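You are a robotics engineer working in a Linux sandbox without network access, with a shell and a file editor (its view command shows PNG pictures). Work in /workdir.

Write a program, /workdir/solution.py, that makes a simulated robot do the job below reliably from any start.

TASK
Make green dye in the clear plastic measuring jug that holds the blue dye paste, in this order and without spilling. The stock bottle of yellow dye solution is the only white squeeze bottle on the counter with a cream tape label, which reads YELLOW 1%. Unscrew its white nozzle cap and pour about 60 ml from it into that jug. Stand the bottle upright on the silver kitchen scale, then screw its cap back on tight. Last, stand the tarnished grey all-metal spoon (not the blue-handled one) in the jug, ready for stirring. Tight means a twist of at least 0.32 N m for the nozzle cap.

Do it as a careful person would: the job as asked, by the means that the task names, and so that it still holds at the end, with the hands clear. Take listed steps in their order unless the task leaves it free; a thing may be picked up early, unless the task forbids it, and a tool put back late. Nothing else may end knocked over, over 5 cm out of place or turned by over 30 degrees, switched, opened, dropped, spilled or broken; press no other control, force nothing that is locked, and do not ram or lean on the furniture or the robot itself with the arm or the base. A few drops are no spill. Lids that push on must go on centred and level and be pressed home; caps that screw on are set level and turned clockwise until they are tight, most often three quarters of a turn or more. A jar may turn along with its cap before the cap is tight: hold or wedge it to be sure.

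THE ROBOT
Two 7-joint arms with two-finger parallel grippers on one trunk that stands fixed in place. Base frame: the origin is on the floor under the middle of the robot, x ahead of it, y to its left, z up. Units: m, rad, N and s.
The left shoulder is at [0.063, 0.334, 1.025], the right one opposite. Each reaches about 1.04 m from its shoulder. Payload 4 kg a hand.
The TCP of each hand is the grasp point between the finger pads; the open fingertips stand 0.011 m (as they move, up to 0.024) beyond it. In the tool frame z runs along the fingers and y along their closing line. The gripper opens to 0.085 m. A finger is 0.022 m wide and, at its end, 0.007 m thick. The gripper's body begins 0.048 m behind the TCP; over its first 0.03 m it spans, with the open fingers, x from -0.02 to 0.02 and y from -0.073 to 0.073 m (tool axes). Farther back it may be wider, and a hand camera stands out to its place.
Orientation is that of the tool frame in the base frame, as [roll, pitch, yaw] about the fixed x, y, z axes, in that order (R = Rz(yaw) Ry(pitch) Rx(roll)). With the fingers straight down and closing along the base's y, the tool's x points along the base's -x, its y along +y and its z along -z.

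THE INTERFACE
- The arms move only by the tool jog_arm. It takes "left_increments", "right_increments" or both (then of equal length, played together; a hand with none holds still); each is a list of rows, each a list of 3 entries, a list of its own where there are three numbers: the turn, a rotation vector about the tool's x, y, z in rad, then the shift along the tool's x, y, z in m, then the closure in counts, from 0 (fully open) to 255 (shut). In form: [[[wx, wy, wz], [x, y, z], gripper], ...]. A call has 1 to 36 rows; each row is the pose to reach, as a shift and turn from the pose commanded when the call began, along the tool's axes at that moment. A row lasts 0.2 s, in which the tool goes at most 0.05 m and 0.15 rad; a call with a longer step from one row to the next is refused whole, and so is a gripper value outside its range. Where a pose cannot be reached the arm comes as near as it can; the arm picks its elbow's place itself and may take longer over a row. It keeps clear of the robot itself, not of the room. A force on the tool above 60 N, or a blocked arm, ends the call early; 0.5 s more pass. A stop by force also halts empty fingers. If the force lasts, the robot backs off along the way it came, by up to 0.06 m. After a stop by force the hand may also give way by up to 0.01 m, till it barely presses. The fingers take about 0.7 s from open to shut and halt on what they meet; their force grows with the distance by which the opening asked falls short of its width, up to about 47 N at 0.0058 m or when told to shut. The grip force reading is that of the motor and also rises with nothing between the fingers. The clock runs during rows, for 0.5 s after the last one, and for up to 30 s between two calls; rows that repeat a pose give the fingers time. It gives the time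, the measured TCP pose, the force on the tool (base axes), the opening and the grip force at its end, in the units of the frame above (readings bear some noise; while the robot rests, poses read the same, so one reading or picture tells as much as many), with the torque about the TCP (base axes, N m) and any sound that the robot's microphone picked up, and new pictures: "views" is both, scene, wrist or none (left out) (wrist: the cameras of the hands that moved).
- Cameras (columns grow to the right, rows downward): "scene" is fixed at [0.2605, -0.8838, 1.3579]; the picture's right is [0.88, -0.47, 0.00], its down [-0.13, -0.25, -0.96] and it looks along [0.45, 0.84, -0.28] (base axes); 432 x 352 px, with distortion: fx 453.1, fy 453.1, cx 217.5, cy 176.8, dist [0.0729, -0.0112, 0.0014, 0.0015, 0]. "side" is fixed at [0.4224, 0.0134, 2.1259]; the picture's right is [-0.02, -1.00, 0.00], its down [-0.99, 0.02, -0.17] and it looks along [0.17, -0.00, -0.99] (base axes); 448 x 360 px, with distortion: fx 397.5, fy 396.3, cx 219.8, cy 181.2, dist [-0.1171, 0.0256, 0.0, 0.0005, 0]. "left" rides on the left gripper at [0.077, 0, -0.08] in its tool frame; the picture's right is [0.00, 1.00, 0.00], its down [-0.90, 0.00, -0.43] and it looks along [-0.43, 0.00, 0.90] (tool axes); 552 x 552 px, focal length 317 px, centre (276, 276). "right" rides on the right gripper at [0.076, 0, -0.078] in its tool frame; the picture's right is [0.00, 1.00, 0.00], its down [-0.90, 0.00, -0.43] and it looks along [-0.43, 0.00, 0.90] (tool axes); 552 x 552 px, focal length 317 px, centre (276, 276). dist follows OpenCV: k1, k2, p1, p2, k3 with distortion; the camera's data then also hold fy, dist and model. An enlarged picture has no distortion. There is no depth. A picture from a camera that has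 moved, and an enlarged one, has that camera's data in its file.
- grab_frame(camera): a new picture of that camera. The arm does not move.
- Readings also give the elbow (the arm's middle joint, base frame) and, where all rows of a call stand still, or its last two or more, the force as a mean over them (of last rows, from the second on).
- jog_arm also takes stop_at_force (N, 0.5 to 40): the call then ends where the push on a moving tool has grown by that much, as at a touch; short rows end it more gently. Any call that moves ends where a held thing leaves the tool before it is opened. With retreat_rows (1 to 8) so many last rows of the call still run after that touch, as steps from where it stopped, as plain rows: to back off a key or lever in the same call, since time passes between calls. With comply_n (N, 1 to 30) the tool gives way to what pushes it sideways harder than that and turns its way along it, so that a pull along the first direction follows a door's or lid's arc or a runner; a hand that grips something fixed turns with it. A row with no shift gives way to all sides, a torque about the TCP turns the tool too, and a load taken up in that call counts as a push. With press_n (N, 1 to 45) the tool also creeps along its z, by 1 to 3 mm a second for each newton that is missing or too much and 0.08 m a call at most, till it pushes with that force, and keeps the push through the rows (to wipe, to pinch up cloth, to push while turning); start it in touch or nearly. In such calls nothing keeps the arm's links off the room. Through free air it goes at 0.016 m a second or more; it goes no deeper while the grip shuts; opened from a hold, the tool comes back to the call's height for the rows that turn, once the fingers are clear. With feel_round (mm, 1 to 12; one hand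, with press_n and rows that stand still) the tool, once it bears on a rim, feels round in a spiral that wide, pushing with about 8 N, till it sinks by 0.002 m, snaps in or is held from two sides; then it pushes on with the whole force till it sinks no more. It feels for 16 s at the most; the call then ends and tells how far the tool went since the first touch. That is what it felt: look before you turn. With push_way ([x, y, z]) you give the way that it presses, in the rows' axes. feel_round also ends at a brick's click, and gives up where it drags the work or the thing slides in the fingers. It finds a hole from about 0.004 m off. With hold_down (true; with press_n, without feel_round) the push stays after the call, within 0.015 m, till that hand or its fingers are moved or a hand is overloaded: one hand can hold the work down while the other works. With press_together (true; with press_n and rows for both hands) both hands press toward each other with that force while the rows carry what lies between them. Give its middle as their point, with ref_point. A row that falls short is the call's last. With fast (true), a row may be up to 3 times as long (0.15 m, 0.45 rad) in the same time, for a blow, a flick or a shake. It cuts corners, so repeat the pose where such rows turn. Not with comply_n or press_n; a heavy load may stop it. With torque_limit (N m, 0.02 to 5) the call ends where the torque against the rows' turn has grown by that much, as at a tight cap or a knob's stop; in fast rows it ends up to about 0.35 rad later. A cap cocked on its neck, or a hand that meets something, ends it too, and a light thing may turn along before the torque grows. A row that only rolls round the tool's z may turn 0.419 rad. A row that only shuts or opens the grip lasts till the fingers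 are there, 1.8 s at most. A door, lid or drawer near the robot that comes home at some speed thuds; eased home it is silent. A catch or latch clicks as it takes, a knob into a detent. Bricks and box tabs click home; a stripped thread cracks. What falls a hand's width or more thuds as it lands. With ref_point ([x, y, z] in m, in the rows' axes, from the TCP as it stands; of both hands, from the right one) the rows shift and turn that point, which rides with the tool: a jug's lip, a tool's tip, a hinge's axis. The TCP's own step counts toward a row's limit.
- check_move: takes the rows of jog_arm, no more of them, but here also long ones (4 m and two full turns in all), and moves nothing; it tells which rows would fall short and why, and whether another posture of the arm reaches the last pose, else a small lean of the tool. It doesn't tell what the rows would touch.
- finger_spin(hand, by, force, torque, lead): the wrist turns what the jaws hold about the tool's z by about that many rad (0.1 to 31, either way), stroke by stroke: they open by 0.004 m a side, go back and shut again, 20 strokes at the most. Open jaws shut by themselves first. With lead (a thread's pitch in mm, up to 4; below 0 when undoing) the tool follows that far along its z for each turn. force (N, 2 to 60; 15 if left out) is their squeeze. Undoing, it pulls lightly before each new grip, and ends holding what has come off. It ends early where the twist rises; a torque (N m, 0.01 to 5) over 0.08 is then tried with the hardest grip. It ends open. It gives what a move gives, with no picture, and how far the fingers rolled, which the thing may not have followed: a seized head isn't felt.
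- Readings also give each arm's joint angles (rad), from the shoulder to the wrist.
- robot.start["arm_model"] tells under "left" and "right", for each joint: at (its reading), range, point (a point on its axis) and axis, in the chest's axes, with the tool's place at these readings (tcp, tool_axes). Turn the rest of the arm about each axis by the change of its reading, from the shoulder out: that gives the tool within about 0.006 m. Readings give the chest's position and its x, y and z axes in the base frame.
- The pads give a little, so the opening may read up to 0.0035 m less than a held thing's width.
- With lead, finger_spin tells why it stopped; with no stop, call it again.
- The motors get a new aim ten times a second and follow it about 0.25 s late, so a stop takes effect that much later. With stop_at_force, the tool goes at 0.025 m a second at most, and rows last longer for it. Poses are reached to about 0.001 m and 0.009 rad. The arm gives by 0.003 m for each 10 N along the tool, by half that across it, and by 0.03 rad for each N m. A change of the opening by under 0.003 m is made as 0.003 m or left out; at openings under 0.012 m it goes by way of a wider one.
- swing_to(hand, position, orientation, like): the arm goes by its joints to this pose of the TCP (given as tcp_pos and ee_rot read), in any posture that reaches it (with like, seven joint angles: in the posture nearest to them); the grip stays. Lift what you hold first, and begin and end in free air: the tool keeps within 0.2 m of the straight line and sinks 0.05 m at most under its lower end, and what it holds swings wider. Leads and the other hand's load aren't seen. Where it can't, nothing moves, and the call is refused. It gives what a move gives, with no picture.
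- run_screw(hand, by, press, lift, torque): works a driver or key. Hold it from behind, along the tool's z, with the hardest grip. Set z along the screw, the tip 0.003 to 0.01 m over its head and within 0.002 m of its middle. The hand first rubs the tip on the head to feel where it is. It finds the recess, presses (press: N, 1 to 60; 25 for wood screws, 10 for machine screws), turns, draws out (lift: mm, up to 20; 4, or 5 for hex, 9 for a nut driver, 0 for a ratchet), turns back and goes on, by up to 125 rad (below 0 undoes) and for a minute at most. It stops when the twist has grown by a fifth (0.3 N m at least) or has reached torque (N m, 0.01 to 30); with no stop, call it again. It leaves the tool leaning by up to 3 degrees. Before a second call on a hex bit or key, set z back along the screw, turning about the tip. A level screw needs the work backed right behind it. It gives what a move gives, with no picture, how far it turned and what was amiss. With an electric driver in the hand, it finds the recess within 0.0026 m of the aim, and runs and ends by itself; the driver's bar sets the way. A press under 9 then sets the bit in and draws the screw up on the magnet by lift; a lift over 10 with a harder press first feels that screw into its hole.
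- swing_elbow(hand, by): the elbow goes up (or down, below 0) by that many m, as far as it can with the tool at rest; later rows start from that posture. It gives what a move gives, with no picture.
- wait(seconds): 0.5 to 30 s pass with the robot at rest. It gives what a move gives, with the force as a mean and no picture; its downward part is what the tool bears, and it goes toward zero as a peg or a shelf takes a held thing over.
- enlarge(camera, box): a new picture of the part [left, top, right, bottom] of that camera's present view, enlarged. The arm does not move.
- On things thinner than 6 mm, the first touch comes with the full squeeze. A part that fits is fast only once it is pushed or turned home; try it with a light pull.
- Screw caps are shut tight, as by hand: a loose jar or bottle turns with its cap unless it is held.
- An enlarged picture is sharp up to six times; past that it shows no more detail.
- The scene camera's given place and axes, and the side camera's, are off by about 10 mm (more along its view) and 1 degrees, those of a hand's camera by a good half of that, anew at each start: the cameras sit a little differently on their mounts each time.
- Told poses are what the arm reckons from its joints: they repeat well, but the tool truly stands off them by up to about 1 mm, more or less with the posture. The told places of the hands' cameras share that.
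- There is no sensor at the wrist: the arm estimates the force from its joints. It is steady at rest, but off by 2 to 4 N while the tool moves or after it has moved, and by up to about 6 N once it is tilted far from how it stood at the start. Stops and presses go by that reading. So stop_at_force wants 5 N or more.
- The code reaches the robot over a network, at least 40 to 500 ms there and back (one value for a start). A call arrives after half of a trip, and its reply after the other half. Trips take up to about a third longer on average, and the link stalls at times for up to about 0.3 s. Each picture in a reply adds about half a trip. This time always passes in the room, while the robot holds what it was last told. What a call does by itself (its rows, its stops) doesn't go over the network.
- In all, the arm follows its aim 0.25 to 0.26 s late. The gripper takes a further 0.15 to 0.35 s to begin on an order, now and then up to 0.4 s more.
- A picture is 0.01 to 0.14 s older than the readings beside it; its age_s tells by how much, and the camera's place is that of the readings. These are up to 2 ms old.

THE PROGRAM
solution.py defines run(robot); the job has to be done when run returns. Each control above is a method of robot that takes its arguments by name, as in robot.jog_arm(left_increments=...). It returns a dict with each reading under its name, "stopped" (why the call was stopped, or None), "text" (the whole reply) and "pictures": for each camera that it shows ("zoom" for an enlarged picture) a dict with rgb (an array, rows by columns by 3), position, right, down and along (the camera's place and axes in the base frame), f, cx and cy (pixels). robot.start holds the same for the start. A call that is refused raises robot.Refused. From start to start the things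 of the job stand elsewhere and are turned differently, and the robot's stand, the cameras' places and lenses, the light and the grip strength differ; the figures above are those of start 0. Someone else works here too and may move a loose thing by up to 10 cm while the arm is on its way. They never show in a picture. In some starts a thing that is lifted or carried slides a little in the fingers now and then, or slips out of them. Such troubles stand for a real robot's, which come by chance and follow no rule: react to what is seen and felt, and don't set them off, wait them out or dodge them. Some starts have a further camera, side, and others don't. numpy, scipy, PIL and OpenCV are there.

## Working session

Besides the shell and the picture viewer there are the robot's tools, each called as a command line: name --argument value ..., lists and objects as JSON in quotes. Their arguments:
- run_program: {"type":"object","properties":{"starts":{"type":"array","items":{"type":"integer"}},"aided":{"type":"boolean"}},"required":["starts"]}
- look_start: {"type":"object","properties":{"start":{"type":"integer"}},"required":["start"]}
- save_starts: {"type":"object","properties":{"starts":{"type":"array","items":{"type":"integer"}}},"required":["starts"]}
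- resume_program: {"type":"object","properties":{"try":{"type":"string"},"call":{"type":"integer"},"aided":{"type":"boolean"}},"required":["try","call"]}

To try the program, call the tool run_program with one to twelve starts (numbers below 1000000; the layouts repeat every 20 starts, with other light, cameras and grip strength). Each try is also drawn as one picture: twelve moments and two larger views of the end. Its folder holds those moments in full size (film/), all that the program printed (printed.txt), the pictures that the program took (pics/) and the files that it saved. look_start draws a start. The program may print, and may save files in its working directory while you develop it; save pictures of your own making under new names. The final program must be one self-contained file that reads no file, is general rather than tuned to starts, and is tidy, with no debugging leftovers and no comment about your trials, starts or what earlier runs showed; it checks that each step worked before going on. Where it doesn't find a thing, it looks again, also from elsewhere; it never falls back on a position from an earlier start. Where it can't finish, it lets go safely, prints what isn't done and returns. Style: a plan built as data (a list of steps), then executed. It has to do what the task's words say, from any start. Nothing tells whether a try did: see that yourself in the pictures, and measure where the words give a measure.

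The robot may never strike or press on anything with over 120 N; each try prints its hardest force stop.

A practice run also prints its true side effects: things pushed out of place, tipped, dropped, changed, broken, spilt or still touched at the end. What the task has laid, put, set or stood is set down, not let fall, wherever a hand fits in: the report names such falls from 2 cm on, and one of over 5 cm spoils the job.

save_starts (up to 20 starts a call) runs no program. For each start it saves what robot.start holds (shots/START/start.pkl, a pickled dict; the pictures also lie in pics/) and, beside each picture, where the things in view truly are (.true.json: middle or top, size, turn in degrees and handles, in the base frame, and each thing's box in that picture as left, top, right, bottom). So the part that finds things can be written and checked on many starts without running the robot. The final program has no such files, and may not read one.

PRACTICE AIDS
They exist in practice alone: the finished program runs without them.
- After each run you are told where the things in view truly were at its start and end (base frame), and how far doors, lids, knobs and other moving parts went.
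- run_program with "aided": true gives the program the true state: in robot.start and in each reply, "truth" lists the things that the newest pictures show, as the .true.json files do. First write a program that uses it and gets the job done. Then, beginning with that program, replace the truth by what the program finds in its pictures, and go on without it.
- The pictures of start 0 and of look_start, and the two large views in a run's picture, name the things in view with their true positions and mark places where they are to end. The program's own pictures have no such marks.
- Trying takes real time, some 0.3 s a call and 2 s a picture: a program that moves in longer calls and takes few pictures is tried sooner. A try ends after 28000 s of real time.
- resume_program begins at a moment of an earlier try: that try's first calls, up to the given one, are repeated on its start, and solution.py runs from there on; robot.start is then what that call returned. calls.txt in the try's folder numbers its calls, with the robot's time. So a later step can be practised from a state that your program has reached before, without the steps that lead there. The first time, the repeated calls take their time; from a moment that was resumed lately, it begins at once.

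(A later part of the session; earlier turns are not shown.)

```bash
cd /workdir/dev; cat part1.py
```

```text
"""Make green dye: uncap the yellow stock, pour 60 ml into the jug, recap the bottle on the scale,
and stand the grey spoon in the jug.

The left hand holds, pours and places the bottle and fetches the spoon; the right hand works the cap.
Everything is found by fitting outlines to the edges in the hand cameras' pictures.
"""
import math
from math import radians

import cv2
import numpy as np
from scipy.spatial.transform import Rotation

UP = np.array([0.0, 0.0, 1.0])
COUNTER = 0.90                                  # height of the work top
WORK_AREA = np.array([[0.46, -0.62, COUNTER], [0.98, 0.70, COUNTER]])       # corners of the part that is searched
CAMERA_IN_TOOL = np.array([0.077, 0.0, -0.08])

BOTTLE_RADIUS = 0.0253
NECK_RADIUS, NECK_TOP = 0.0162, 0.1615
LABEL_SPAN = (0.062, 0.090)
GRIP_HEIGHT = 0.086
CAP_RADIUS, CAP_HEIGHT, CAP_SEAT = 0.019, 0.0135, 0.164     # the seat is the height of its top when tight
JUG_RADIUS, JUG_HEIGHT = 0.0552, 0.111
SCALE_HEIGHT = 0.018


class Trouble(Exception):
    """A step cannot be finished."""


class Slipped(Trouble):
    """A thing has left the fingers, or has slid too far in them."""

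    def __init__(self, thing):
        super().__init__(f"the {thing} has slipped")
        self.thing = thing


# ---------------------------------------------------------------- geometry

def pose(position, rotation=np.eye(3)):
    frame = np.eye(4)
    frame[:3, :3], frame[:3, 3] = rotation, position
    return frame


def poses(rows):
    """Frames for rows of a shift and a rotation vector."""
    rows = np.reshape(rows, (-1, 6))
    frames = np.tile(np.eye(4), (len(rows), 1, 1))
    frames[:, :3, 3], frames[:, :3, :3] = rows[:, :3], Rotation.from_rotvec(rows[:, 3:]).as_matrix()
    return frames


def turn(vector):
    return Rotation.from_rotvec(vector).as_matrix()


def turn_between(a, b):
    """Rotation vector, in the base axes, that takes frame a's axes to frame b's."""
    return Rotation.from_matrix(b[:3, :3] @ a[:3, :3].T).as_rotvec()


def roll_pitch_yaw(frame):
    yaw = math.atan2(frame[1, 0], frame[0, 0])
    rest = turn(-UP * yaw) @ frame[:3, :3]
    return [math.atan2(-rest[1, 2], rest[1, 1]), math.atan2(-rest[2, 0], rest[0, 0]), yaw]


def shifted(frame, shift):
    return pose(frame[:3, 3] + shift, frame[:3, :3])


def at_height(frame, height):
    return shifted(frame, UP * (height - frame[2, 3]))


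def backed(frame, distance):
    return shifted(frame, -frame[:3, 2] * distance)


def turned(frame, vector, about):
    return pose(about + turn(vector) @ (frame[:3, 3] - about), turn(vector) @ frame[:3, :3])


def place(frame, point):
    return np.asarray(point) @ frame[:3, :3].T + frame[:3, 3]


def heading(azimuth):
    return np.array([math.cos(azimuth), math.sin(azimuth), 0.0])


def bearing(vector):
    return math.atan2(vector[1], vector[0])


def aim(azimuth, dip, roll=0.0):
    """Tool axes with z at this azimuth and dip, the camera on top before the roll."""
    z = heading(azimuth) * math.cos(dip) - UP * math.sin(dip)
    x = heading(azimuth) * math.sin(dip) + UP * math.cos(dip)
    return np.column_stack([x, np.cross(z, x), z]) @ turn(UP * roll)


def lean(frame):
    return math.acos(min(1.0, frame[2, 2]))


def apart(a, b):
    return float(np.linalg.norm(a[:3, 3] - b[:3, 3]))


def vantage(target, azimuth, dip, distance, roll=0.0):
    """Tool pose whose camera sees the target clear of the fingers (angles in degrees)."""
    sight = aim(radians(azimuth), radians(dip), radians(roll))
    axes = sight @ turn([0, radians(13), 0])
    return pose(np.asarray(target) - distance * sight[:, 2] - axes @ CAMERA_IN_TOOL, axes)


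# ---------------------------------------------------------------- pictures

def lookup(image, uv):
    flat = np.asarray(uv, np.float32).reshape(-1, 2)
    padded = np.resize(flat, (-(-len(flat) // 1024), 1024, 2))
    values = cv2.remap(image, padded, None, cv2.INTER_LINEAR)
    return values.reshape(-1, image.shape[2])[:len(flat)].reshape(*np.shape(uv)[:-1], -1)


def edge_field(image, free):
    """Contrast-normalised edges as doubled-angle vectors, with the mask as a third layer."""
    smooth = cv2.GaussianBlur(image, (0, 0), 0.8)
    gx, gy = (cv2.Sobel(smooth, -1, dx, 1 - dx) / 8 for dx in (1, 0))
    energy = (gx * gx + gy * gy).mean(2)
    grain = 3 * float(np.median(energy[free > 0.5])) if free.max() > 0.5 else 0.0
    weight = free / (cv2.GaussianBlur(energy, (0, 0), 3) + grain + 0.5)
    return np.dstack([(gx * gx - gy * gy).mean(2) * weight, 2 * (gx * gy).mean(2) * weight, free])


class Shot:
    """A picture from a hand camera, with the camera's pose."""

    def __init__(self, picture, hand, mount, hide_fingers=True):
        self.hand = hand
        self.rgb = np.asarray(picture["rgb"], np.float32)
        self.focal = picture["f"]
        self.centre = np.array([picture["cx"], picture["cy"]]) - 0.5
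        axes = np.column_stack([picture["right"], picture["down"], picture["along"]])
        self.told = pose(picture["position"], Rotation.from_matrix(axes).as_matrix())
        self.pose = self.told @ mount
        rows, columns = np.indices(self.rgb.shape[:2])
        across, down = (columns - self.centre[0]) / self.focal, (rows - self.centre[1]) / self.focal
        fingers = (down > 0.70) | ((down > 0.12) & (abs(across) > 0.26))
        self.free = np.float32(~fingers if hide_fingers else np.ones_like(fingers))
        self.fields = {}

    def project(self, points):
        local = (points - self.pose[:3, 3]) @ self.pose[:3, :3]
        return local[..., :2] / np.maximum(local[..., 2:], 1e-3) * self.focal + self.centre

    def colours(self, points):
        """Red, green, blue and whether the point is in view."""
        return lookup(np.dstack([self.rgb, self.free]), self.project(points))

    def edges(self, blur):
        if 0 not in self.fields:
            self.fields[0] = edge_field(self.rgb, self.free)
        if blur not in self.fields:
            self.fields[blur] = cv2.GaussianBlur(self.fields[0], (0, 0), blur)
        return self.fields[blur]


def matched_rays(shots):
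    """Rays to features that two pictures share: both pictures' numbers and both rays."""
    found = []
    for shot in shots:
        grey = cv2.cvtColor(np.uint8(shot.rgb), cv2.COLOR_RGB2GRAY)
        sift = cv2.SIFT_create(1500, contrastThreshold=0.02, enable_precise_upscale=True)
        points, looks = sift.detectAndCompute(grey, np.uint8(shot.free))
        if len(points) < 2:
            raise Trouble(f"the {shot.hand} camera shows nothing")
        rays = np.c_[(cv2.KeyPoint_convert(points) - shot.centre) / shot.focal, np.ones(len(points))]
        found.append((rays / np.linalg.norm(rays, axis=1)[:, None], np.sqrt(looks / looks.sum(1)[:, None])))
    pairs = []
    for i, (rays_i, looks_i) in enumerate(found):
        for j, (rays_j, looks_j) in enumerate(found[:i]):
            unlike = 1 - looks_i @ looks_j.T
            best, rows = np.argsort(unlike, axis=1)[:, :2], np.arange(len(unlike))
            sure = unlike[rows, best[:, 0]] < 0.64 * unlike[rows, best[:, 1]]
            sure &= unlike.argmin(0)[best[:, 0]] == rows
            pairs.append(np.c_[np.tile([i, j], (sure.sum(), 1)), rays_i[sure], rays_j[best[sure, 0]]])
    return np.vstack(pairs)


def ray_misses(cameras, pairs):
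    """By what angle each pair of rays misses, and how far from either camera they meet."""
    first, second = cameras[pairs[:, 0].astype(int)], cameras[pairs[:, 1].astype(int)]
    a = np.einsum("nij,nj->ni", first[:, :3, :3], pairs[:, 2:5])
    b = np.einsum("nij,nj->ni", second[:, :3, :3], pairs[:, 5:8])
    base, normal = second[:, :3, 3] - first[:, :3, 3], np.cross(a, b)
    sine = np.linalg.norm(normal, axis=1) + 1e-9
    ranges = np.array([(np.cross(base, ray) * normal).sum(1) / sine ** 2 for ray in (b, a)])
    return (normal * base).sum(1) / sine / np.hypot(*ranges), ranges


def calibrate(shots):
    """How each hand camera truly sits on its mount, from features seen from several poses."""
    told = np.array([shot.told for shot in shots])
    side = np.array([shot.hand == "right" for shot in shots], int)
    pairs = matched_rays(shots)
    miss, ranges = ray_misses(told, pairs)
    pairs = pairs[(abs(miss) < 0.04) & (ranges.min(0) > 0.15) & (ranges.max(0) < 2)]
    spread = np.r_[np.tile([0.006] * 3 + [0.008] * 3, 2), np.tile([0.0006] * 3 + [0.0015] * 3, len(shots))]

    def cameras(x):
        frames = poses(x * spread)
        return told @ frames[2:] @ frames[side]

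    def misses(x):
        return ray_misses(cameras(x), pairs)[0]

    x = np.zeros(len(spread))
    for tolerance in (0.01, 0.005, 0.003, 0.002, 0.0015, 0.0015, 0.0015, 0.0015):
        miss = misses(x)
        slope = np.array([(misses(x + 1e-3 * unit) - miss) / 1e-3 for unit in np.eye(len(x))]).T
        weight = (tolerance / (tolerance ** 2 + miss ** 2)) ** 2
        x -= np.linalg.solve(slope.T @ (slope * weight[:, None]) + np.eye(len(x)), slope.T @ (weight * miss) + x)
    for shot, camera in zip(shots, cameras(x)):
        shot.pose = camera
    return dict(zip(("left", "right"), poses(x * spread))), int((abs(misses(x)) < 0.003).sum())


# ---------------------------------------------------------------- outlines

def lathed(sides=(), rings=()):
    """Outline of a round thing. Sides are (r, z) to (r, z) with a count; rings are r, z, two angles
    from the line to the eye, and a count. The outline maps eyes to edge points and directions."""
    rows = [[r0 + (r1 - r0) * t, z0 + (z1 - z0) * t, 0, side, r1 - r0, z1 - z0, 0]
            for (r0, z0), (r1, z1), count in sides for t in (np.arange(count) + 0.5) / count for side in (-1, 1)]
    rows += [[r, z, radians(first + (last - first) * t), 0, 0, 0, 1]
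             for r, z, first, last, count in rings for t in (np.arange(count) + 0.5) / count]
    r, z, angle, side, outward, upward, around = np.float32(rows).T
    flare = outward / (upward + around)

    def outline(eyes):
        reach = np.hypot(eyes[:, :1], eyes[:, 1:2]) + 1e-6
        grazing = (r + flare * (eyes[:, 2:] - z)) / reach
        at = np.arctan2(eyes[:, 1:2], eyes[:, :1]) + angle + side * np.arccos(np.clip(grazing, -1, 1))
        cos, sin = np.cos(at), np.sin(at)
        ways = np.stack([outward * cos - around * sin, outward * sin + around * cos, upward + 0 * at], -1)
        shows = (side == 0) | (abs(grazing) < 0.8)      # a cone seen from above has no sides
        return np.stack([r * cos, r * sin, z + 0 * at], -1), ways * shows[..., None]
    return outline


def drawn(*loops, step=0.005):
    """Outline made of closed loops of (x, y, z) corners."""
    points, ways = [], []
    for loop in loops:
        for a, b in zip(loop, np.roll(loop, -1, 0)):
            count = max(1, round(np.linalg.norm(b - a) / step))
            points += [a + (b - a) * (k + 0.5) / count for k in range(count)]
            ways += [b - a] * count
    return lambda eyes: (np.float32([points]), np.float32([ways]))


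def moved_by(outline, shift):
    def shifted_outline(eyes):
        points, ways = outline(eyes - np.float32(shift))
        return points + np.float32(shift), ways
    return shifted_outline


def rounded(x, y, z, half_x, half_y, corner):
    return np.array([[x + math.copysign(half_x - corner, math.cos(q + 0.8)) + corner * math.cos(q + a),
                      y + math.copysign(half_y - corner, math.sin(q + 0.8)) + corner * math.sin(q + a), z]
                     for q in np.arange(4) * math.pi / 2 for a in np.linspace(0, math.pi / 2, 4)])


def mirrored(half):
    half = np.array(half) / 1000
    return np.vstack([half, half[::-1] * [1, -1, 1]])


STANDING_BOTTLE = lathed(
    sides=[((BOTTLE_RADIUS, 0.005), (BOTTLE_RADIUS, 0.137), 14), ((CAP_RADIUS, 0.152), (CAP_RADIUS, 0.163), 2),
           ((0.0046, 0.166), (0.0022, 0.184), 3)],
    rings=[(0.0248, 0.001, -75, 75, 10), (0.0186, CAP_SEAT, -180, 180, 14)])
TOP_SIDES = [((BOTTLE_RADIUS, 0.1385), (0.0240, 0.1423), 3), ((0.0240, 0.1423), (0.0180, 0.1458), 4),
             ((NECK_RADIUS, 0.151), (NECK_RADIUS, 0.161), 4)]
TOP_RINGS = [(NECK_RADIUS, NECK_TOP, -75, 75, 10), (NECK_RADIUS, NECK_TOP, 105, 255, 10), (0.0177, 0.1484, -75, 75, 8)]
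BOTTLE_TOP = lathed(TOP_SIDES, TOP_RINGS)
HELD_BOTTLE = lathed([((BOTTLE_RADIUS, 0.100), (BOTTLE_RADIUS, 0.137), 12),
                      ((BOTTLE_RADIUS, 0.020), (BOTTLE_RADIUS, 0.060), 5), *TOP_SIDES], TOP_RINGS)
OPEN_BOTTLE = lathed(
    sides=[((BOTTLE_RADIUS, 0.005), (BOTTLE_RADIUS, 0.137), 14), ((NECK_RADIUS, 0.151), (NECK_RADIUS, 0.161), 2)],
    rings=[(0.0248, 0.001, -75, 75, 10), (0.0155, NECK_TOP, -180, 180, 12)])
OPEN_NECK = lathed(rings=[(0.0145, NECK_TOP, -110, 110, 24), (BOTTLE_RADIUS, 0.139, -180, 180, 36)])
CAP_FROM_SIDE = lathed(
    sides=[((CAP_RADIUS, -0.012), (CAP_RADIUS, -0.0015), 8), ((0.0046, 0.002), (0.0030, 0.013), 5)],
    rings=[(0.0184, -CAP_HEIGHT, -70, 70, 10), (0.0180, 0.0, -70, 70, 10)])
CAP_FROM_ABOVE = lathed(rings=[(0.0188, -0.002, -180, 180, 40), (0.0047, 0.0015, -180, 180, 12), (0.0022, 0.021, -180, 180, 12)])
JUG = lathed(rings=[(JUG_RADIUS - 0.0014, JUG_HEIGHT, -180, 180, 30), (JUG_RADIUS + 0.0014, JUG_HEIGHT, -174, 186, 30),
                    (0.0395, 0.004, -180, 180, 30)])
SPOUT = drawn(np.array([[0.0463, -0.030, JUG_HEIGHT], [0.066, 0, JUG_HEIGHT], [0.0463, 0.030, JUG_HEIGHT],
                        [0.0635, 0, JUG_HEIGHT]]), step=0.004)
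SCALE = drawn(rounded(-0.018, 0, SCALE_HEIGHT, 0.1095, 0.084, 0.018),          # plate, about the pan's middle
              rounded(-0.103, 0, SCALE_HEIGHT, 0.012, 0.030, 0.0005)[::4],     # display
              rounded(-0.104, -0.055, SCALE_HEIGHT, 0.0096, 0.0096, 0.0095), step=0.008)
SPOON_SIDE = [(-94, 6, 1), (-83, 9, 2), (-35, 6.2, 6), (12, 4, 8), (26, 4.4, 6), (35, 8, 3), (41, 14.5, 2),
              (50, 18.3, 2), (61, 19.5, 2), (72, 18, 2), (82, 14, 2), (89, 8.5, 2), (93, 2.5, 2)]    # mm
SPOON, SPOON_BOWL = drawn(mirrored(SPOON_SIDE)), drawn(mirrored(SPOON_SIDE[5:]))


def edge_hits(shot, outline, frames, blur):
    """For each frame and outline point: how well an edge lies along it, and whether it is in view."""
    camera = np.float32(np.linalg.inv(frames) @ shot.pose)
    points, ways = outline(camera[:, :3, 3])
    points, ways = (points - camera[:, None, :3, 3]) @ camera[:, :3, :3], ways @ camera[:, :3, :3]
    flat = points[..., :2] / np.maximum(points[..., 2:], 1e-3)
    tx, ty = np.moveaxis(ways[..., :2] - flat * ways[..., 2:], -1, 0)
    field = lookup(shot.edges(blur), flat * np.float32(shot.focal) + np.float32(shot.centre))
    return (field[..., 0] * (ty * ty - tx * tx) - field[..., 1] * 2 * tx * ty) / (tx * tx + ty * ty + 1e-12), field[..., 2]


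def support(shots, outline, frames, blur):
    total = seen = 0
    for shot in shots:
        hits, in_view = edge_hits(shot, outline, frames, blur)
        total, seen = total + hits.mean(1), seen + in_view.mean(1)
    return total / (np.maximum(seen, 0.7) + 0.1 * (len(shots) - 1))


def share(shots, outline, frame):
    """The share of the outline that lies on edges."""
    hits, in_view = np.hstack([np.array(edge_hits(shot, outline, frame[None], 1.0))[:, 0] for shot in shots])
    return float((hits > 0.6).sum() / max(in_view.sum(), 0.7 * len(hits) / len(shots)))


def fit(shots, outline, start, spread, blur=3.0, stiffness=0.0):
    """Best frame near the start, and its share. The spread is the doubt in shift and turn along
    the start's axes; the stiffness keeps what the pictures leave open at the start."""
    random = np.random.default_rng(0)
    spread = np.array(spread, float)
    mean, root = np.zeros(6), np.eye(6)
    count = 100 * np.count_nonzero(spread)
    for width in np.round(np.r_[np.geomspace(blur, 0.8, 7), [0.8] * 5] * 2) / 2:
        tries = (mean + random.standard_normal((count, 6)) @ root.T) * (spread > 0)
        worth = support(shots, outline, start @ poses(tries * spread), width) - stiffness * (tries ** 2).sum(1)
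        best = tries[np.argsort(-worth)[:count // 8]]
        root = np.linalg.cholesky((best - mean).T @ (best - mean) / len(best) * 1.3 + 1e-6 * np.eye(6))
        mean = best.mean(0)
    frame = start @ poses(mean * spread)[0]
    return frame, share(shots, outline, frame)


def around(centre, reach):
    """Corners of the part of the work area within this reach, at the centre's height."""
    corners = np.clip([np.subtract(centre, reach), np.add(centre, reach)], *WORK_AREA)
    return np.c_[corners[:, :2], [centre[2]] * 2]


def level_grid(area, step):
    x, y = np.meshgrid(np.arange(*area[:, 0], step), np.arange(*area[:, 1], step))
    return np.dstack([x, y, np.full_like(x, area[0, 2])])


def peaks(worth, reach, count):
    top = worth >= cv2.dilate(np.float32(worth), np.ones((reach, reach)))
    return sorted(zip(*np.nonzero(top)), key=lambda cell: -worth[cell])[:count]


def round_things(shots, outline, area, count):
    """Likely places of an upright round thing, each with its share of edges."""
    grid = level_grid(area, 0.005)
    worth = np.float32([support(shots, outline, poses(np.c_[rows.reshape(-1, 3), 0 * rows.reshape(-1, 3)]), 2.5)
                        for rows in grid])
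    return [fit(shots, outline, pose(grid[cell]), [0.004, 0.004, 0, 0, 0, 0], 2.5) for cell in peaks(worth, 7, count)]


def flat_things(shots, outline, area, count, step=0.002):
    """Likely poses of a flat thing, from the pictures laid onto its plane."""
    (points,), (ways,) = outline(None)
    grid = level_grid(area + [[-0.13, -0.13, points[:, 2].mean()], [0.13, 0.13, 0]], step)
    views = [shot.colours(grid) for shot in shots]
    field = sum(edge_field(view[..., :3], cv2.erode(np.floor(view[..., 3] + 0.01), np.ones((5, 5)))) for view in views)
    field = cv2.GaussianBlur(field[..., :2] / np.maximum(field[..., 2:], 1), (0, 0), 1.2)
    half = int(np.linalg.norm(points, axis=1).max() / step) + 2
    yaws, worth = np.radians(np.arange(0, 360, 4)), []
    for yaw in yaws:
        columns, rows = np.rint(points @ turn(UP * yaw).T / step).astype(int).T[:2] + half
        angle = 2 * (np.arctan2(ways[:, 1], ways[:, 0]) + yaw)
        kernel = np.zeros((2, 2 * half + 1, 2 * half + 1), np.float32)
        kernel[:, rows, columns] = -np.cos(angle), -np.sin(angle)
        worth.append(sum(cv2.filter2D(field[..., k], -1, kernel[k], borderType=cv2.BORDER_CONSTANT) for k in (0, 1)))
    best = np.argmax(worth, axis=0)
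    starts = [pose([*grid[cell][:2], COUNTER], turn(UP * yaws[best[cell]])) for cell in peaks(np.max(worth, 0), 9, count)]
    return [fit(shots, outline, start, [0.003, 0.003, 0, 0, 0, 0.04], 2.0) for start in starts]


# ---------------------------------------------------------------- telling things apart

def blueness(shots, points):
    """How much bluer than red and green these points look at their bluest, as a log ratio."""
    best = -1.0
    for shot in shots:
        seen = shot.colours(points)
        seen = seen[seen[:, 3] > 0.99]
        if len(seen) > len(points) / 2:
            best = max(best, float(np.median(np.log((seen[:, 2] + 8) / (seen[:, :2].mean(1) + 8)))))
    return best


def label_width(shots, bottle):
    """The widest arc of cream tape, in degrees, that any picture shows on this bottle."""
    widest = 0
    for shot in shots:
        angles = bearing(shot.pose[:3, 3] - bottle[:3, 3]) + np.radians(np.arange(-70, 71, 5))
        ring = bottle[:3, 3] + 0.0245 * np.c_[np.cos(angles), np.sin(angles), 0 * angles]
        yellow, clear = [], True
        for low, high in ((0.030, 0.052), (LABEL_SPAN[0] + 0.003, LABEL_SPAN[1] - 0.003), (0.100, 0.122)):
            seen = shot.colours(ring + np.linspace(low, high, 9)[:, None, None] * UP)
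            yellow.append(np.median(np.log((seen[..., :2].mean(-1) + 8) / (seen[..., 2] + 8)), axis=0))
            clear &= seen[..., 3].min(0) > 0.99
        widest = max(widest, 5 * int((clear & (yellow[1] - np.maximum(yellow[0], yellow[2]) > 0.1)).sum()))
    return widest


def is_stock_bottle(shots, frame):
    return label_width(shots, frame) >= 15


def is_paste_jug(shots, frame):
    """Its bottom is far darker than the counter around it."""
    ring = np.array([heading(angle) for angle in np.arange(24) * math.pi / 12])
    for shot in shots:
        inside, outside = (shot.colours(frame[:3, 3] + radius * ring + 0.004 * UP) for radius in (0.022, 0.075))
        if inside[:, 3].min() > 0.99 and np.median(inside[:, 1]) < 0.7 * np.percentile(outside[:, 1], 75):
            return True
    return False


def is_scale(shots, frame):
    return abs(bearing(frame[:3, 0])) < math.pi / 2      # its display faces the user


def is_grey_spoon(shots, frame):
    handle = place(frame, np.linspace([-0.085, 0, 0.004], [0, 0, 0.006], 12))
    return share(shots, SPOON_BOWL, frame) > 0.4 and blueness(shots, handle) < 0.3


class Kind:
    """How one thing on the counter is found: its outline, the least share, a test and views of it."""

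    def __init__(self, name, outline, search, least, test, height, views):
        self.name, self.outline, self.search, self.least, self.test = name, outline, search, least, test
        self.height, self.views = height, views

    def among(self, shots, area, count):
        found = sorted(self.search(shots, self.outline, area, count), key=lambda pair: -pair[1])
        return next((frame for frame, part in found if part >= self.least and self.test(shots, frame)), None)

    def near(self, shots, frame, leniency):
        yaw = 0.04 if self.search is flat_things else 0.0
        frame, part = fit(shots, self.outline, frame, [0.003, 0.003, 0, 0, 0, yaw], 4.0)
        report(f"  {self.name} near {frame[:2, 3].round(4)} {part:.2f}")
        return frame if part >= self.least - leniency else None


# views are hand, azimuth, dip and distance
BOTTLE_VIEWS = [("left", -30, 45, 0.42), ("left", -85, 48, 0.42), ("right", 70, 48, 0.42), ("right", 10, 45, 0.42)]
BOTTLE_KIND = Kind("bottle", STANDING_BOTTLE, round_things, 0.5, is_stock_bottle, 0.06, BOTTLE_VIEWS)
OPEN_BOTTLE_KIND = Kind("bottle", OPEN_BOTTLE, round_things, 0.5, is_stock_bottle, 0.06, BOTTLE_VIEWS)
JUG_KIND = Kind("jug", JUG, round_things, 0.45, is_paste_jug, 0.05,
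                [("right", 55, 45, 0.42), ("right", 30, 55, 0.42), ("right", 70, 50, 0.46)])
SCALE_KIND = Kind("scale", SCALE, flat_things, 0.55, is_scale, 0.02,
                  [("right", 30, 55, 0.42), ("right", 5, 60, 0.40), ("right", 50, 55, 0.44)])
SPOON_KIND = Kind("spoon", SPOON, flat_things, 0.5, is_grey_spoon, 0.0,
                  [("left", 0, 70, 0.40), ("left", -35, 68, 0.40), ("left", 35, 68, 0.40)])


def spout_turned(shots, jug):
    """The jug's frame with x toward its spout."""
    frames = pose(jug[:3, 3]) @ poses([[0, 0, 0, 0, 0, yaw] for yaw in np.radians(np.arange(0, 360, 3))])
    return frames[np.argmax(support(shots, SPOUT, frames, 1.0))]


def bottle_between_fingers(shot, expected, unslid):
    """The bottle as the left camera sees it, also where it has slid down and swung; None if unclear."""
    middle = pose(UP * GRIP_HEIGHT)
    outline = moved_by(HELD_BOTTLE, -middle[:3, 3])
    fits = [fit([shot], outline, expected @ middle, [0.0015, 0.001, 0.002, 0.008, 0.02, 0], 4.0, 0.003)]
    fits += [fit([shot], outline, unslid @ middle @ pose(-UP * slide, turn([0, -8 * slide, 0])),
                 [0.002, 0.001, 0.003, 0.008, 0.04, 0], 5.0, 0.003) for slide in (0, 0.007, 0.014, 0.021)]
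    seen = max(fits, key=lambda pair: pair[1])[0] @ np.linalg.inv(middle)
    report(f"  bottle fits {[round(f[1], 2) for f in fits]} top {share([shot], BOTTLE_TOP, seen):.2f}")
    return seen if share([shot], BOTTLE_TOP, seen) > 0.42 else None


def cap_gap(shot, bottle):
    """How far the cap stands above its seat, seen from the side; None if no cap shows."""
    gaps = np.arange(-0.0004, 0.016, 0.0002)
    worth = support([shot], CAP_FROM_SIDE, bottle @ poses([[0, 0, CAP_SEAT + gap, 0, 0, 0] for gap in gaps]), 1.0)
    report(f"  cap gap {gaps[np.argmax(worth)] * 1000:.1f} {worth.max():.2f}")
    return float(gaps[np.argmax(worth)]) if worth.max() > 0.3 else None


# ---------------------------------------------------------------- the liquid

INNER_RADIUS, INNER_FLOOR = 0.0245, 0.002
POUR_LAG = radians(2.4)      # the flow dies away at this much less tilt than the shape alone gives
ML_PER_METRE = math.pi * INNER_RADIUS ** 2 * 1e6


def seen_volume(shot, bottle, least, most):
    """The ml in the upright bottle, from the far edge of the liquid's surface; None if unclear.
    The liquid is opaque, so its edge is the lowest one that is lighter above than below."""
    volumes = np.arange(least - 4, most + 4, 0.5)
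    angles = bearing(bottle[:3, 3] - shot.pose[:3, 3]) + np.radians(np.arange(-48, 49, 1.5))
    arc = INNER_RADIUS * np.c_[np.cos(angles), np.sin(angles), 0 * angles]
    seen = shot.colours(place(bottle, (INNER_FLOOR + volumes[:, None] / ML_PER_METRE) * UP)[:, None] + arc)
    light = cv2.GaussianBlur(np.float32(np.log(seen[..., :3].mean(-1) + 8)), (0, 0), sigmaX=1.5, sigmaY=2.0)
    rise = light[8:] - light[:-8]
    rise = np.percentile(np.where(abs(rise) < 0.16, rise, 0), 35, axis=1)       # the label's edges are far harder
    rise -= np.median(rise)
    clear = max(0.015, 0.4 * rise.max())
    tops = [k for k in range(4, len(rise) - 4) if rise[k] >= clear and rise[k] == rise[k - 4:k + 5].max()]
    report(f"  level {[(float(volumes[k + 4].round(1)), round(float(rise[k]), 3)) for k in tops]} noise {np.median(abs(rise)):.4f}")
    return float(volumes[tops[0] + 4]) if tops else None


def tilt_that_keeps(volume):
    """The tilt at which the open bottle holds just this many ml."""
    z = np.linspace(INNER_FLOOR, NECK_TOP, 320)
    radius = np.interp(z, [0.139, 0.146], [INNER_RADIUS, NECK_RADIUS - 0.001])
    tilts = np.radians(np.arange(100, 45, -0.25))
    surface = np.clip(((NECK_TOP - z) / np.tan(tilts)[:, None] - radius[-1]) / radius, -1, 1)
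    areas = radius ** 2 * (np.arccos(-surface) + surface * np.sqrt(1 - surface ** 2))
    return float(np.interp(volume, areas.sum(1) * (z[1] - z[0]) * 1e6, tilts))


def report(text):
    print(text)
```

```bash
cd /workdir/dev; sed -n 1,430p part2.py
```

```text
# ---------------------------------------------------------------- the arms

OPEN, SHUT = 0, 255
WRIST_DOWN = [0, 0.2, 0, 1.6, 0, 0.9, 0]        # postures to start the search for joint angles from
WRIST_UP = [0.8, 0.6, 0, 1.8, -0.5, -0.8, 0.3]
WIDTHS = {"bottle": (0.044, 0.056), "cap": (0.033, 0.042), "spoon": (0.005, 0.022)}


class Arm:
    """One arm: its readings, the pose it was last told, what it holds, and its kinematics."""

    def __init__(self, robot, hand, both):
        self.robot, self.hand, self.both = robot, hand, both
        self.mount, self.grip = np.eye(4), OPEN
        self.load, self.held = None, None       # the name of what it holds, and its frame in the tool's
        self.sight_error = 0.0                  # how much too high the camera sees that thing
        self.read(robot.start)
        self.aimed = self.at
        model = robot.start["arm_model"][hand]
        chest = pose(robot.start["chest position"], np.transpose(robot.start["chest axes"]))
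        self.zero, self.limits = np.array(model["at"]), np.transpose(model["range"])
        self.points, self.axes = place(chest, model["point"]), np.array(model["axis"]) @ chest[:3, :3].T
        self.tool = chest @ pose(model["tcp"], Rotation.from_matrix(np.transpose(model["tool_axes"])).as_matrix())
        self.shoulder = self.points[1]

    def read(self, reply):
        def value(name):
            return np.array(reply[f"{self.hand}_{name}"])
        if f"{self.hand}_tcp_pos" in reply:
            self.at = pose(value("tcp_pos"), Rotation.from_euler("xyz", value("ee_rot")).as_matrix())
            self.width, self.squeeze, self.torque = value("grip_width"), value("finger_force"), value("ft_torque")

    def call(self, control, goal=None, **arguments):
        """Calls the robot, takes in both arms' readings, and notices a thing that has slipped."""
        reply = getattr(self.robot, control)(**arguments)
        if goal is not None:
            self.aimed = goal
        for arm in self.both:
            arm.read(reply)
            if reply.get("stopped"):
                arm.aimed = arm.at
        report(reply.get("stopped") and f"  {self.hand} stopped: {reply['stopped']}")
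        for arm in self.both:
            if arm.load and not arm.grips(*WIDTHS[arm.load]):
                raise arm.slip()
        return reply

    def grips(self, least, most):
        return least < self.width < most and self.squeeze > 15

    def slip(self):
        thing, self.load = self.load, None
        return Slipped(thing)

    def posture(self, frame, seed):
        """Joint angles that reach the frame with some room to spare, or None."""
        low, high = self.limits + [[0.05, 0.05, 0.05, 0.25, 0.05, 0.05, 0.05], [-0.05] * 7]
        joints = np.clip(np.array(seed, float), low, high)
        for _ in range(80):
            moved, lines = np.eye(4), []
            for point, axis, change in zip(self.points, self.axes, joints - self.zero):
                lines.append((place(moved, point), moved[:3, :3] @ axis))
                spin = cv2.Rodrigues(axis * change)[0]
                moved = moved @ pose(point - spin @ point, spin)
            tool = moved @ self.tool
            error = np.r_[frame[:3, 3] - tool[:3, 3], 0.3 * turn_between(tool, frame)]
            if np.linalg.norm(error) < 2e-4:
                return joints
            points, axes = np.transpose(lines, (1, 0, 2))
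            slope = np.c_[np.cross(axes, tool[:3, 3] - points), 0.3 * axes].T
            for _ in range(2):
                change = slope.T @ np.linalg.solve(slope @ slope.T + 1e-4 * np.eye(6), error)
                slope[:, ((joints <= low) & (change < 0)) | ((joints >= high) & (change > 0))] = 0
            joints = np.clip(joints + change * min(1, 0.3 / (abs(change).max() + 1e-9)), low, high)
        return None

    def play(self, frames, **limit):
        """Goes through the frames, a row each. Tells whether the given force or torque limit ended it."""
        for first in range(0, len(frames), 36):
            part = frames[first:first + 36]
            steps = [np.linalg.inv(self.aimed) @ frame for frame in part]
            rows = [[Rotation.from_matrix(step[:3, :3]).as_rotvec().tolist(), step[:3, 3].tolist(), self.grip]
                    for step in steps]
            reply = self.call("jog_arm", part[-1], **{f"{self.hand}_increments": rows}, views="none", **limit)
            if reply["stopped"] and limit:
                return True
            if reply["stopped"]:
                raise self.slip() if self.load else Trouble(reply["stopped"])
        return False

    def go(self, *goals, step=0.035, spin=0.13, **limit):
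        """Goes to each goal in a straight line."""
        frames, start = [], self.aimed
        for goal in goals:
            shift, rotation = goal[:3, 3] - start[:3, 3], turn_between(start, goal)
            count = max(1, math.ceil(np.linalg.norm(shift) / step), math.ceil(np.linalg.norm(rotation) / spin))
            frames += [pose(start[:3, 3] + shift * k / count, turn(rotation * k / count) @ start[:3, :3])
                       for k in range(1, count + 1)]
            start = goal
        return self.play(frames, **limit)

    def travel(self, *goals, **pace):
        """Goes through free air, and makes sure of arriving."""
        for _ in range(3):
            self.go(*goals, **pace)
            if apart(self.at, goals[-1]) < 0.003 and np.linalg.norm(turn_between(self.at, goals[-1])) < 0.02:
                return
            report(f"  {self.hand} missed by {apart(self.at, goals[-1]):.4f} {np.linalg.norm(turn_between(self.at, goals[-1])):.3f}")
            self.aimed, goals = self.at, goals[-1:]
        raise Trouble(f"the {self.hand} hand cannot reach {goals[-1][:3, 3].round(2)}")

    def swing(self, frame, seed=WRIST_DOWN):
        """Goes by the joints, in the posture nearest to the seed. Tells whether it got there."""
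        joints = self.posture(frame, seed)
        if joints is None:
            return False
        try:
            return not self.call("swing_to", frame, hand=self.hand, position=frame[:3, 3].tolist(),
                                 orientation=roll_pitch_yaw(frame), like=joints.tolist())["stopped"]
        except self.robot.Refused:
            report(f"  {self.hand} swing refused")
            return False

    def reach(self, frame, seed=WRIST_DOWN):
        """Goes to a far pose in free air, by the joints if it can."""
        if not self.swing(frame, seed):
            self.travel(frame)

    def grasp(self, thing, held):
        self.grip, self.load, self.held = SHUT, thing, held
        self.play([self.aimed])

    def release(self, grip):
        self.grip, self.load = grip, None
        self.play([self.aimed])

    def thing(self):
        """The frame of what it holds."""
        return self.at @ self.held

    def carrying(self, frame):
        """The tool's pose that puts what it holds at this frame."""
        return frame @ np.linalg.inv(self.held)

    def gauge(self, see):
        """Looks at a thing just gripped at a known height, and so learns the camera's error in height."""
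        height, self.sight_error = self.thing()[2, 3], 0.0
        seen = see()
        self.sight_error = self.thing()[2, 3] - height
        self.held = self.held @ pose(-UP * self.sight_error)
        return seen

    def rest(self, seconds):
        self.call("wait", seconds=seconds)

    def look(self, hide_fingers=True):
        picture = self.call("grab_frame", camera=self.hand)["pictures"][self.hand]
        return Shot(picture, self.hand, self.mount, hide_fingers)


class Job:
    """The two arms and what is known of the things."""

    def __init__(self, robot):
        arms = []
        arms += [Arm(robot, hand, arms) for hand in ("left", "right")]
        self.left, self.right = arms
        self.arms = {"left": self.left, "right": self.right}
        self.places = {}                # each thing's frame where it last stood or lay
        self.uncapped_at = None         # where the bottle stood when its cap came off
        self.bottle_in_view = None      # the gripped, standing bottle in the left camera's frame
        self.screwed = THREAD           # how far the cap is turned onto the neck
        self.full = None                # the ml in the bottle before pouring
        self.poured = 0.0

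    def search(self, kind, centre, reach=0.16):
        """Looks for a thing from one place after another."""
        shots = []
        for hand, *view in kind.views:
            if self.arms[hand].swing(vantage(centre + UP * kind.height, *view)):
                shots.append(self.arms[hand].look())
                if self.found(kind, shots, around(centre, reach), 8):
                    return
        raise Trouble(f"the {kind.name} was not found")

    def found(self, kind, shots, area, count):
        frame = kind.among(shots, area, count)
        if frame is not None:
            self.places[kind.name] = spout_turned(shots, frame) if kind is JUG_KIND else frame
            report(f"  {kind.name} at {frame[:2, 3].round(4)} {math.degrees(bearing(self.places[kind.name][:3, 0])):.0f}")
        return frame is not None

    def still_there(self, kind, shot, leniency=0.0):
        """Refines a thing's place from a new picture. False if it has gone."""
        frame = kind.near([shot], self.places[kind.name], leniency)
        if frame is not None:
            self.places[kind.name] = frame
        return frame is not None

    def watch(self, kind):
        """Brings the right camera to bear on the jug or the scale."""
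        self.right.reach(vantage(self.places[kind.name][:3, 3] + UP * kind.height, *kind.views[0][1:]))

    def moved(self, kind):
        """Looks at the watched thing again; if it has been moved, finds it and says so."""
        shot, before = self.right.look(), self.places[kind.name]
        if not self.still_there(kind, shot) and not self.found(kind, [shot], around(before[:3, 3], 0.14), 4):
            self.search(kind, before[:3, 3])
        return apart(before, self.places[kind.name]) > 0.004


# ---------------------------------------------------------------- survey

SURVEY = [    # hand, target, azimuth, dip, distance, roll
    ("right", (0.68, -0.22, 0.94), 72, 52, 0.43, 0),
    ("right", (0.68, -0.22, 0.94), 40, 52, 0.45, -45),
    ("left", (0.68, -0.08, 0.94), -15, 45, 0.48, 0),
    ("left", (0.68, -0.08, 0.94), -35, 72, 0.38, 0),
    ("left", (0.68, -0.10, 0.94), -85, 50, 0.45, 0),
    ("left", (0.68, -0.08, 0.94), -55, 52, 0.45, 45),
    ("left", (0.62, 0.40, 0.90), -25, 68, 0.40, 0),
    ("right", (0.68, -0.22, 0.94), -35, 65, 0.40, 0),
    ("right", (0.68, -0.22, 0.94), 0, 45, 0.48, 0),
    ("right", (0.68, -0.26, 0.94), 25, 70, 0.38, 0),
]
ZONES = {BOTTLE_KIND: (0.70, -0.16), JUG_KIND: (0.62, -0.02), SCALE_KIND: (0.70, -0.35), SPOON_KIND: (0.62, 0.40)}


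def survey(job):
    shots = [job.arms[hand].look() for hand, *view in SURVEY if job.arms[hand].swing(vantage(*view))]
    mounts, agreeing = calibrate(shots)
    report(f"  {len(shots)} views, {agreeing} features, mounts {[(m[:3, 3] * 1000).round(1) for m in mounts.values()]}")
    if agreeing < 60:
        raise Trouble("the hand cameras could not be calibrated")
    for hand, mount in mounts.items():
        job.arms[hand].mount = mount
    for kind, centre in ZONES.items():
        if not job.found(kind, shots, WORK_AREA, 16 if kind is BOTTLE_KIND else 6):
            job.search(kind, np.r_[centre, COUNTER], 0.35)


# ---------------------------------------------------------------- the bottle in the left hand

BOTTLE_IN_HAND = pose([-GRIP_HEIGHT, 0, 0.003], [[0, 0, 1], [0, -1, 0], [1, 0, 0]])     # its x runs along the fingers
CARRY_HEIGHT = COUNTER + 0.15       # of the bottle's foot, well over the jug's rim


def upright(foot, azimuth):
    return pose(foot, turn(UP * azimuth))


def around_bottle(foot, azimuth, back=0.0):
    return upright(foot - heading(azimuth) * back, azimuth) @ np.linalg.inv(BOTTLE_IN_HAND)


def jug_outline(jug):
    """Points round the jug's rim, spout and handle."""
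    rim = [heading(angle) * (JUG_RADIUS + 0.002) for angle in np.arange(36) * math.pi / 18]
    return place(jug, rim + [[0.067, 0, 0], [-0.075, 0, 0], [-0.092, 0.01, 0], [-0.092, -0.01, 0]])


def free_azimuth(job, foot, liked):
    """The way from which the level left hand can get round a bottle here with most room."""
    jug = jug_outline(job.places["jug"])
    scale = place(job.places["scale"], SCALE(None)[0][0]) if foot[2] < COUNTER + 0.01 else np.zeros((1, 3))

    def room(azimuth, points, behind, half_width):
        back, side = -(points - foot) @ heading(azimuth), abs((points - foot) @ heading(azimuth + math.pi / 2))
        beside = (back > behind[0]) & (back < behind[-1])
        return np.min(side - np.interp(back, behind, half_width), where=beside, initial=0.03)

    def merit(azimuth):
        hand = room(azimuth, jug, [-0.04, -0.02, 0.01, 0.045, 0.22, 0.45], [0.035, 0.054, 0.057, 0.074, 0.074, 0.055])
        return min(hand, 0.015 + room(azimuth, scale, [0.08, 0.27], [0.02, 0.02])) - 0.015 * abs(azimuth - liked)

    for azimuth in sorted(np.radians(np.arange(-75, 46, 2.5)), key=merit, reverse=True):
        high = np.r_[foot[:2], CARRY_HEIGHT]
        ends = around_bottle(foot, azimuth), around_bottle(high, azimuth), around_bottle(high, azimuth, 0.10)
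        if merit(azimuth) > -0.015 and all(job.left.posture(end, WRIST_UP) is not None for end in ends):
            report(f"  approach {math.degrees(azimuth):.1f} merit {merit(azimuth):.3f}")
            return azimuth
    raise Trouble("the left hand has no room round the bottle")


def see_held_bottle(job):
    """Measures how the bottle sits in the left hand. Gives the picture and the bottle as seen in it."""
    left, grip = job.left, pose(UP * GRIP_HEIGHT)
    for _ in range(2):
        shot = left.look(hide_fingers=False)
        seen = bottle_between_fingers(shot, left.thing(), left.at @ BOTTLE_IN_HAND)
        if seen is not None:
            change = np.linalg.inv(left.at @ BOTTLE_IN_HAND @ grip) @ seen @ grip
            report(f"  held bottle {(change[:3, 3] * 1000).round(1)} {np.degrees(turn_between(np.eye(4), change)).round(1)}")
            swung = turn_between(np.eye(4), change) * [0, 1, 0]      # the flat pads let it swing one way only
            change = pose(change[:3, 3] - UP * left.sight_error, turn(swung))
            left.held = BOTTLE_IN_HAND @ grip @ change @ np.linalg.inv(grip)
            return shot, seen
    raise left.slip()


def close_on_bottle(job, azimuth):
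    left, foot = job.left, job.places["bottle"][:3, 3]
    job.places["bottle"] = upright(foot, azimuth)
    left.go(around_bottle(foot, azimuth), step=0.012)
    left.grasp("bottle", BOTTLE_IN_HAND)
    shot, seen = left.gauge(lambda: see_held_bottle(job))
    job.bottle_in_view = np.linalg.inv(shot.pose) @ seen


def withdraw_left(job):
    back = backed(job.left.aimed, 0.09)
    job.left.travel(back, at_height(back, max(back[2, 3], COUNTER + 0.26)), step=0.025)


def take_bottle(job):
    left, kind = job.left, BOTTLE_KIND if job.screwed > 0 else OPEN_BOTTLE_KIND
    for attempt in range(4):
        foot = job.places["bottle"][:3, 3]
        azimuth = free_azimuth(job, foot, radians(-10))
        job.watch(SCALE_KIND)
        left.reach(around_bottle(np.r_[foot[:2], CARRY_HEIGHT], azimuth, 0.10), WRIST_UP)
        for back in (0.10, 0.05):
            left.travel(around_bottle(job.places["bottle"][:3, 3], azimuth, back), step=0.015 + back / 6)
            if not job.still_there(kind, left.look(), 0.07 * attempt):
                break
        else:
            close_on_bottle(job, azimuth)
            return
        withdraw_left(job)
        job.search(kind, foot)
    raise Trouble("the bottle could not be gripped")


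def carry_bottle(job, goal):
    """Lifts the bottle and takes it across till it hangs over the goal, checking the hold after each leg."""
    left = job.left
    for stage in (upright(left.thing()[:3, 3], bearing(left.thing()[:3, 0])), goal):
        left.travel(left.carrying(at_height(stage, CARRY_HEIGHT)), step=0.02, spin=0.08)
        see_held_bottle(job)


def put_bottle_back(job):
    """Stands the bottle where it last stood, by touch, however it hangs in the fingers, and lets go."""
    left = job.left
    home = job.places["bottle"] @ np.linalg.inv(BOTTLE_IN_HAND)
    left.load = None
    if left.grips(0.025, 0.056) and apart(left.at, home) > 0.008:
        if apart(at_height(left.at, 0), at_height(home, 0)) > 0.015:
            high = at_height(left.aimed, COUNTER + 0.32)
            left.go(high, pose(high[:3, 3], home[:3, :3]), step=0.02, spin=0.08)
            left.travel(at_height(home, CARRY_HEIGHT + GRIP_HEIGHT), step=0.02)
        left.go(home, step=0.005, stop_at_force=10)
    left.release(OPEN)
    withdraw_left(job)


# ---------------------------------------------------------------- the cap in the right hand

CAP_DIP = radians(60)
CAP_IN_HAND = 0.0123        # the cap's top lies this far beyond the TCP
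CAP_RELEASE = 90
LEAD = 0.0039               # rise of the cap in a turn
THREAD = radians(450)       # its turn from loose to tight
TIGHT = 0.6                 # N m, well over the 0.32 asked, as the arm only estimates it


def around_cap(top, azimuth):
    axes = aim(azimuth, CAP_DIP)
    return pose(top - CAP_IN_HAND * axes[:, 2], axes)


def stroke_span(job):
    """Azimuths between which the right hand can swing round the held bottle's cap, or None."""
    top = place(job.left.thing(), UP * CAP_SEAT)
    middle = bearing(top - job.right.shoulder)
    for half in np.radians([48, 40, 30]):
        span = (middle - half, middle + half)
        ends = [backed(around_cap(top + UP * 0.03, azimuth), back) for azimuth in span for back in (0, 0.08)]
        if all(job.right.posture(end, WRIST_DOWN) is not None for end in ends):
            return span
    return None


def stroke(job, seat, angle, lead, pace=radians(6.5), **limit):
    """Turns the right hand about the upright line through the cap."""
    count = math.ceil(abs(angle) / pace)
    return job.right.play([shifted(turned(job.right.aimed, UP * part, seat), UP * lead * part / math.tau)
                           for part in np.arange(1, count + 1) * angle / count], **limit)


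def see_held_cap(job):
    """Measures how the cap sits in the right hand. Gives the picture."""
    right = job.right
    for doubt in (1.0, 2.5):
        shot = right.look(hide_fingers=False)
        seen, part = fit([shot], CAP_FROM_ABOVE, right.thing(), np.multiply([0.002, 0.002, 0.002, 0.05, 0.05, 0], doubt),
                         4.0 * doubt ** 0.5, 0.01)
        report(f"  held cap {((np.linalg.inv(right.thing()) @ seen)[:3, 3] * 1000).round(1)} {np.degrees(turn_between(right.thing(), seen)).round(1)} {part:.2f}")
        if part > 0.55:
            right.held = np.linalg.inv(right.at) @ seen @ pose(-UP * right.sight_error)
            break
    return shot


def grip_cap(job, seat, azimuth):
    top = seat + UP * LEAD * np.clip(THREAD - job.screwed, 0, THREAD + 1) / math.tau
    job.right.go(around_cap(top, azimuth), step=0.012)
    job.right.grasp("cap", np.linalg.inv(around_cap(top, azimuth)) @ upright(top, azimuth))


def leave_cap(job):
    """Lets go of the cap and takes the right hand up and away."""
    job.right.release(CAP_RELEASE)
    lifted = shifted(job.right.aimed, UP * 0.025)
    job.right.travel(lifted, backed(lifted, 0.09), step=0.02)


def cap_lifts_off(job):
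    """Pulls gently: a cap that is still on lifts the bottle and the left hand with it."""
    left, right = job.left, job.right
    right.gauge(lambda: see_held_cap(job))
    before, height = right.aimed, left.at[2, 3]
    right.go(shifted(before, UP * 0.007), step=0.002)
    report(f"  pull lifts the left hand by {(left.at[2, 3] - height) * 1000:.1f}")
    if left.at[2, 3] - height < 0.001:
        return True
    right.go(before, step=0.003)
    return False
```

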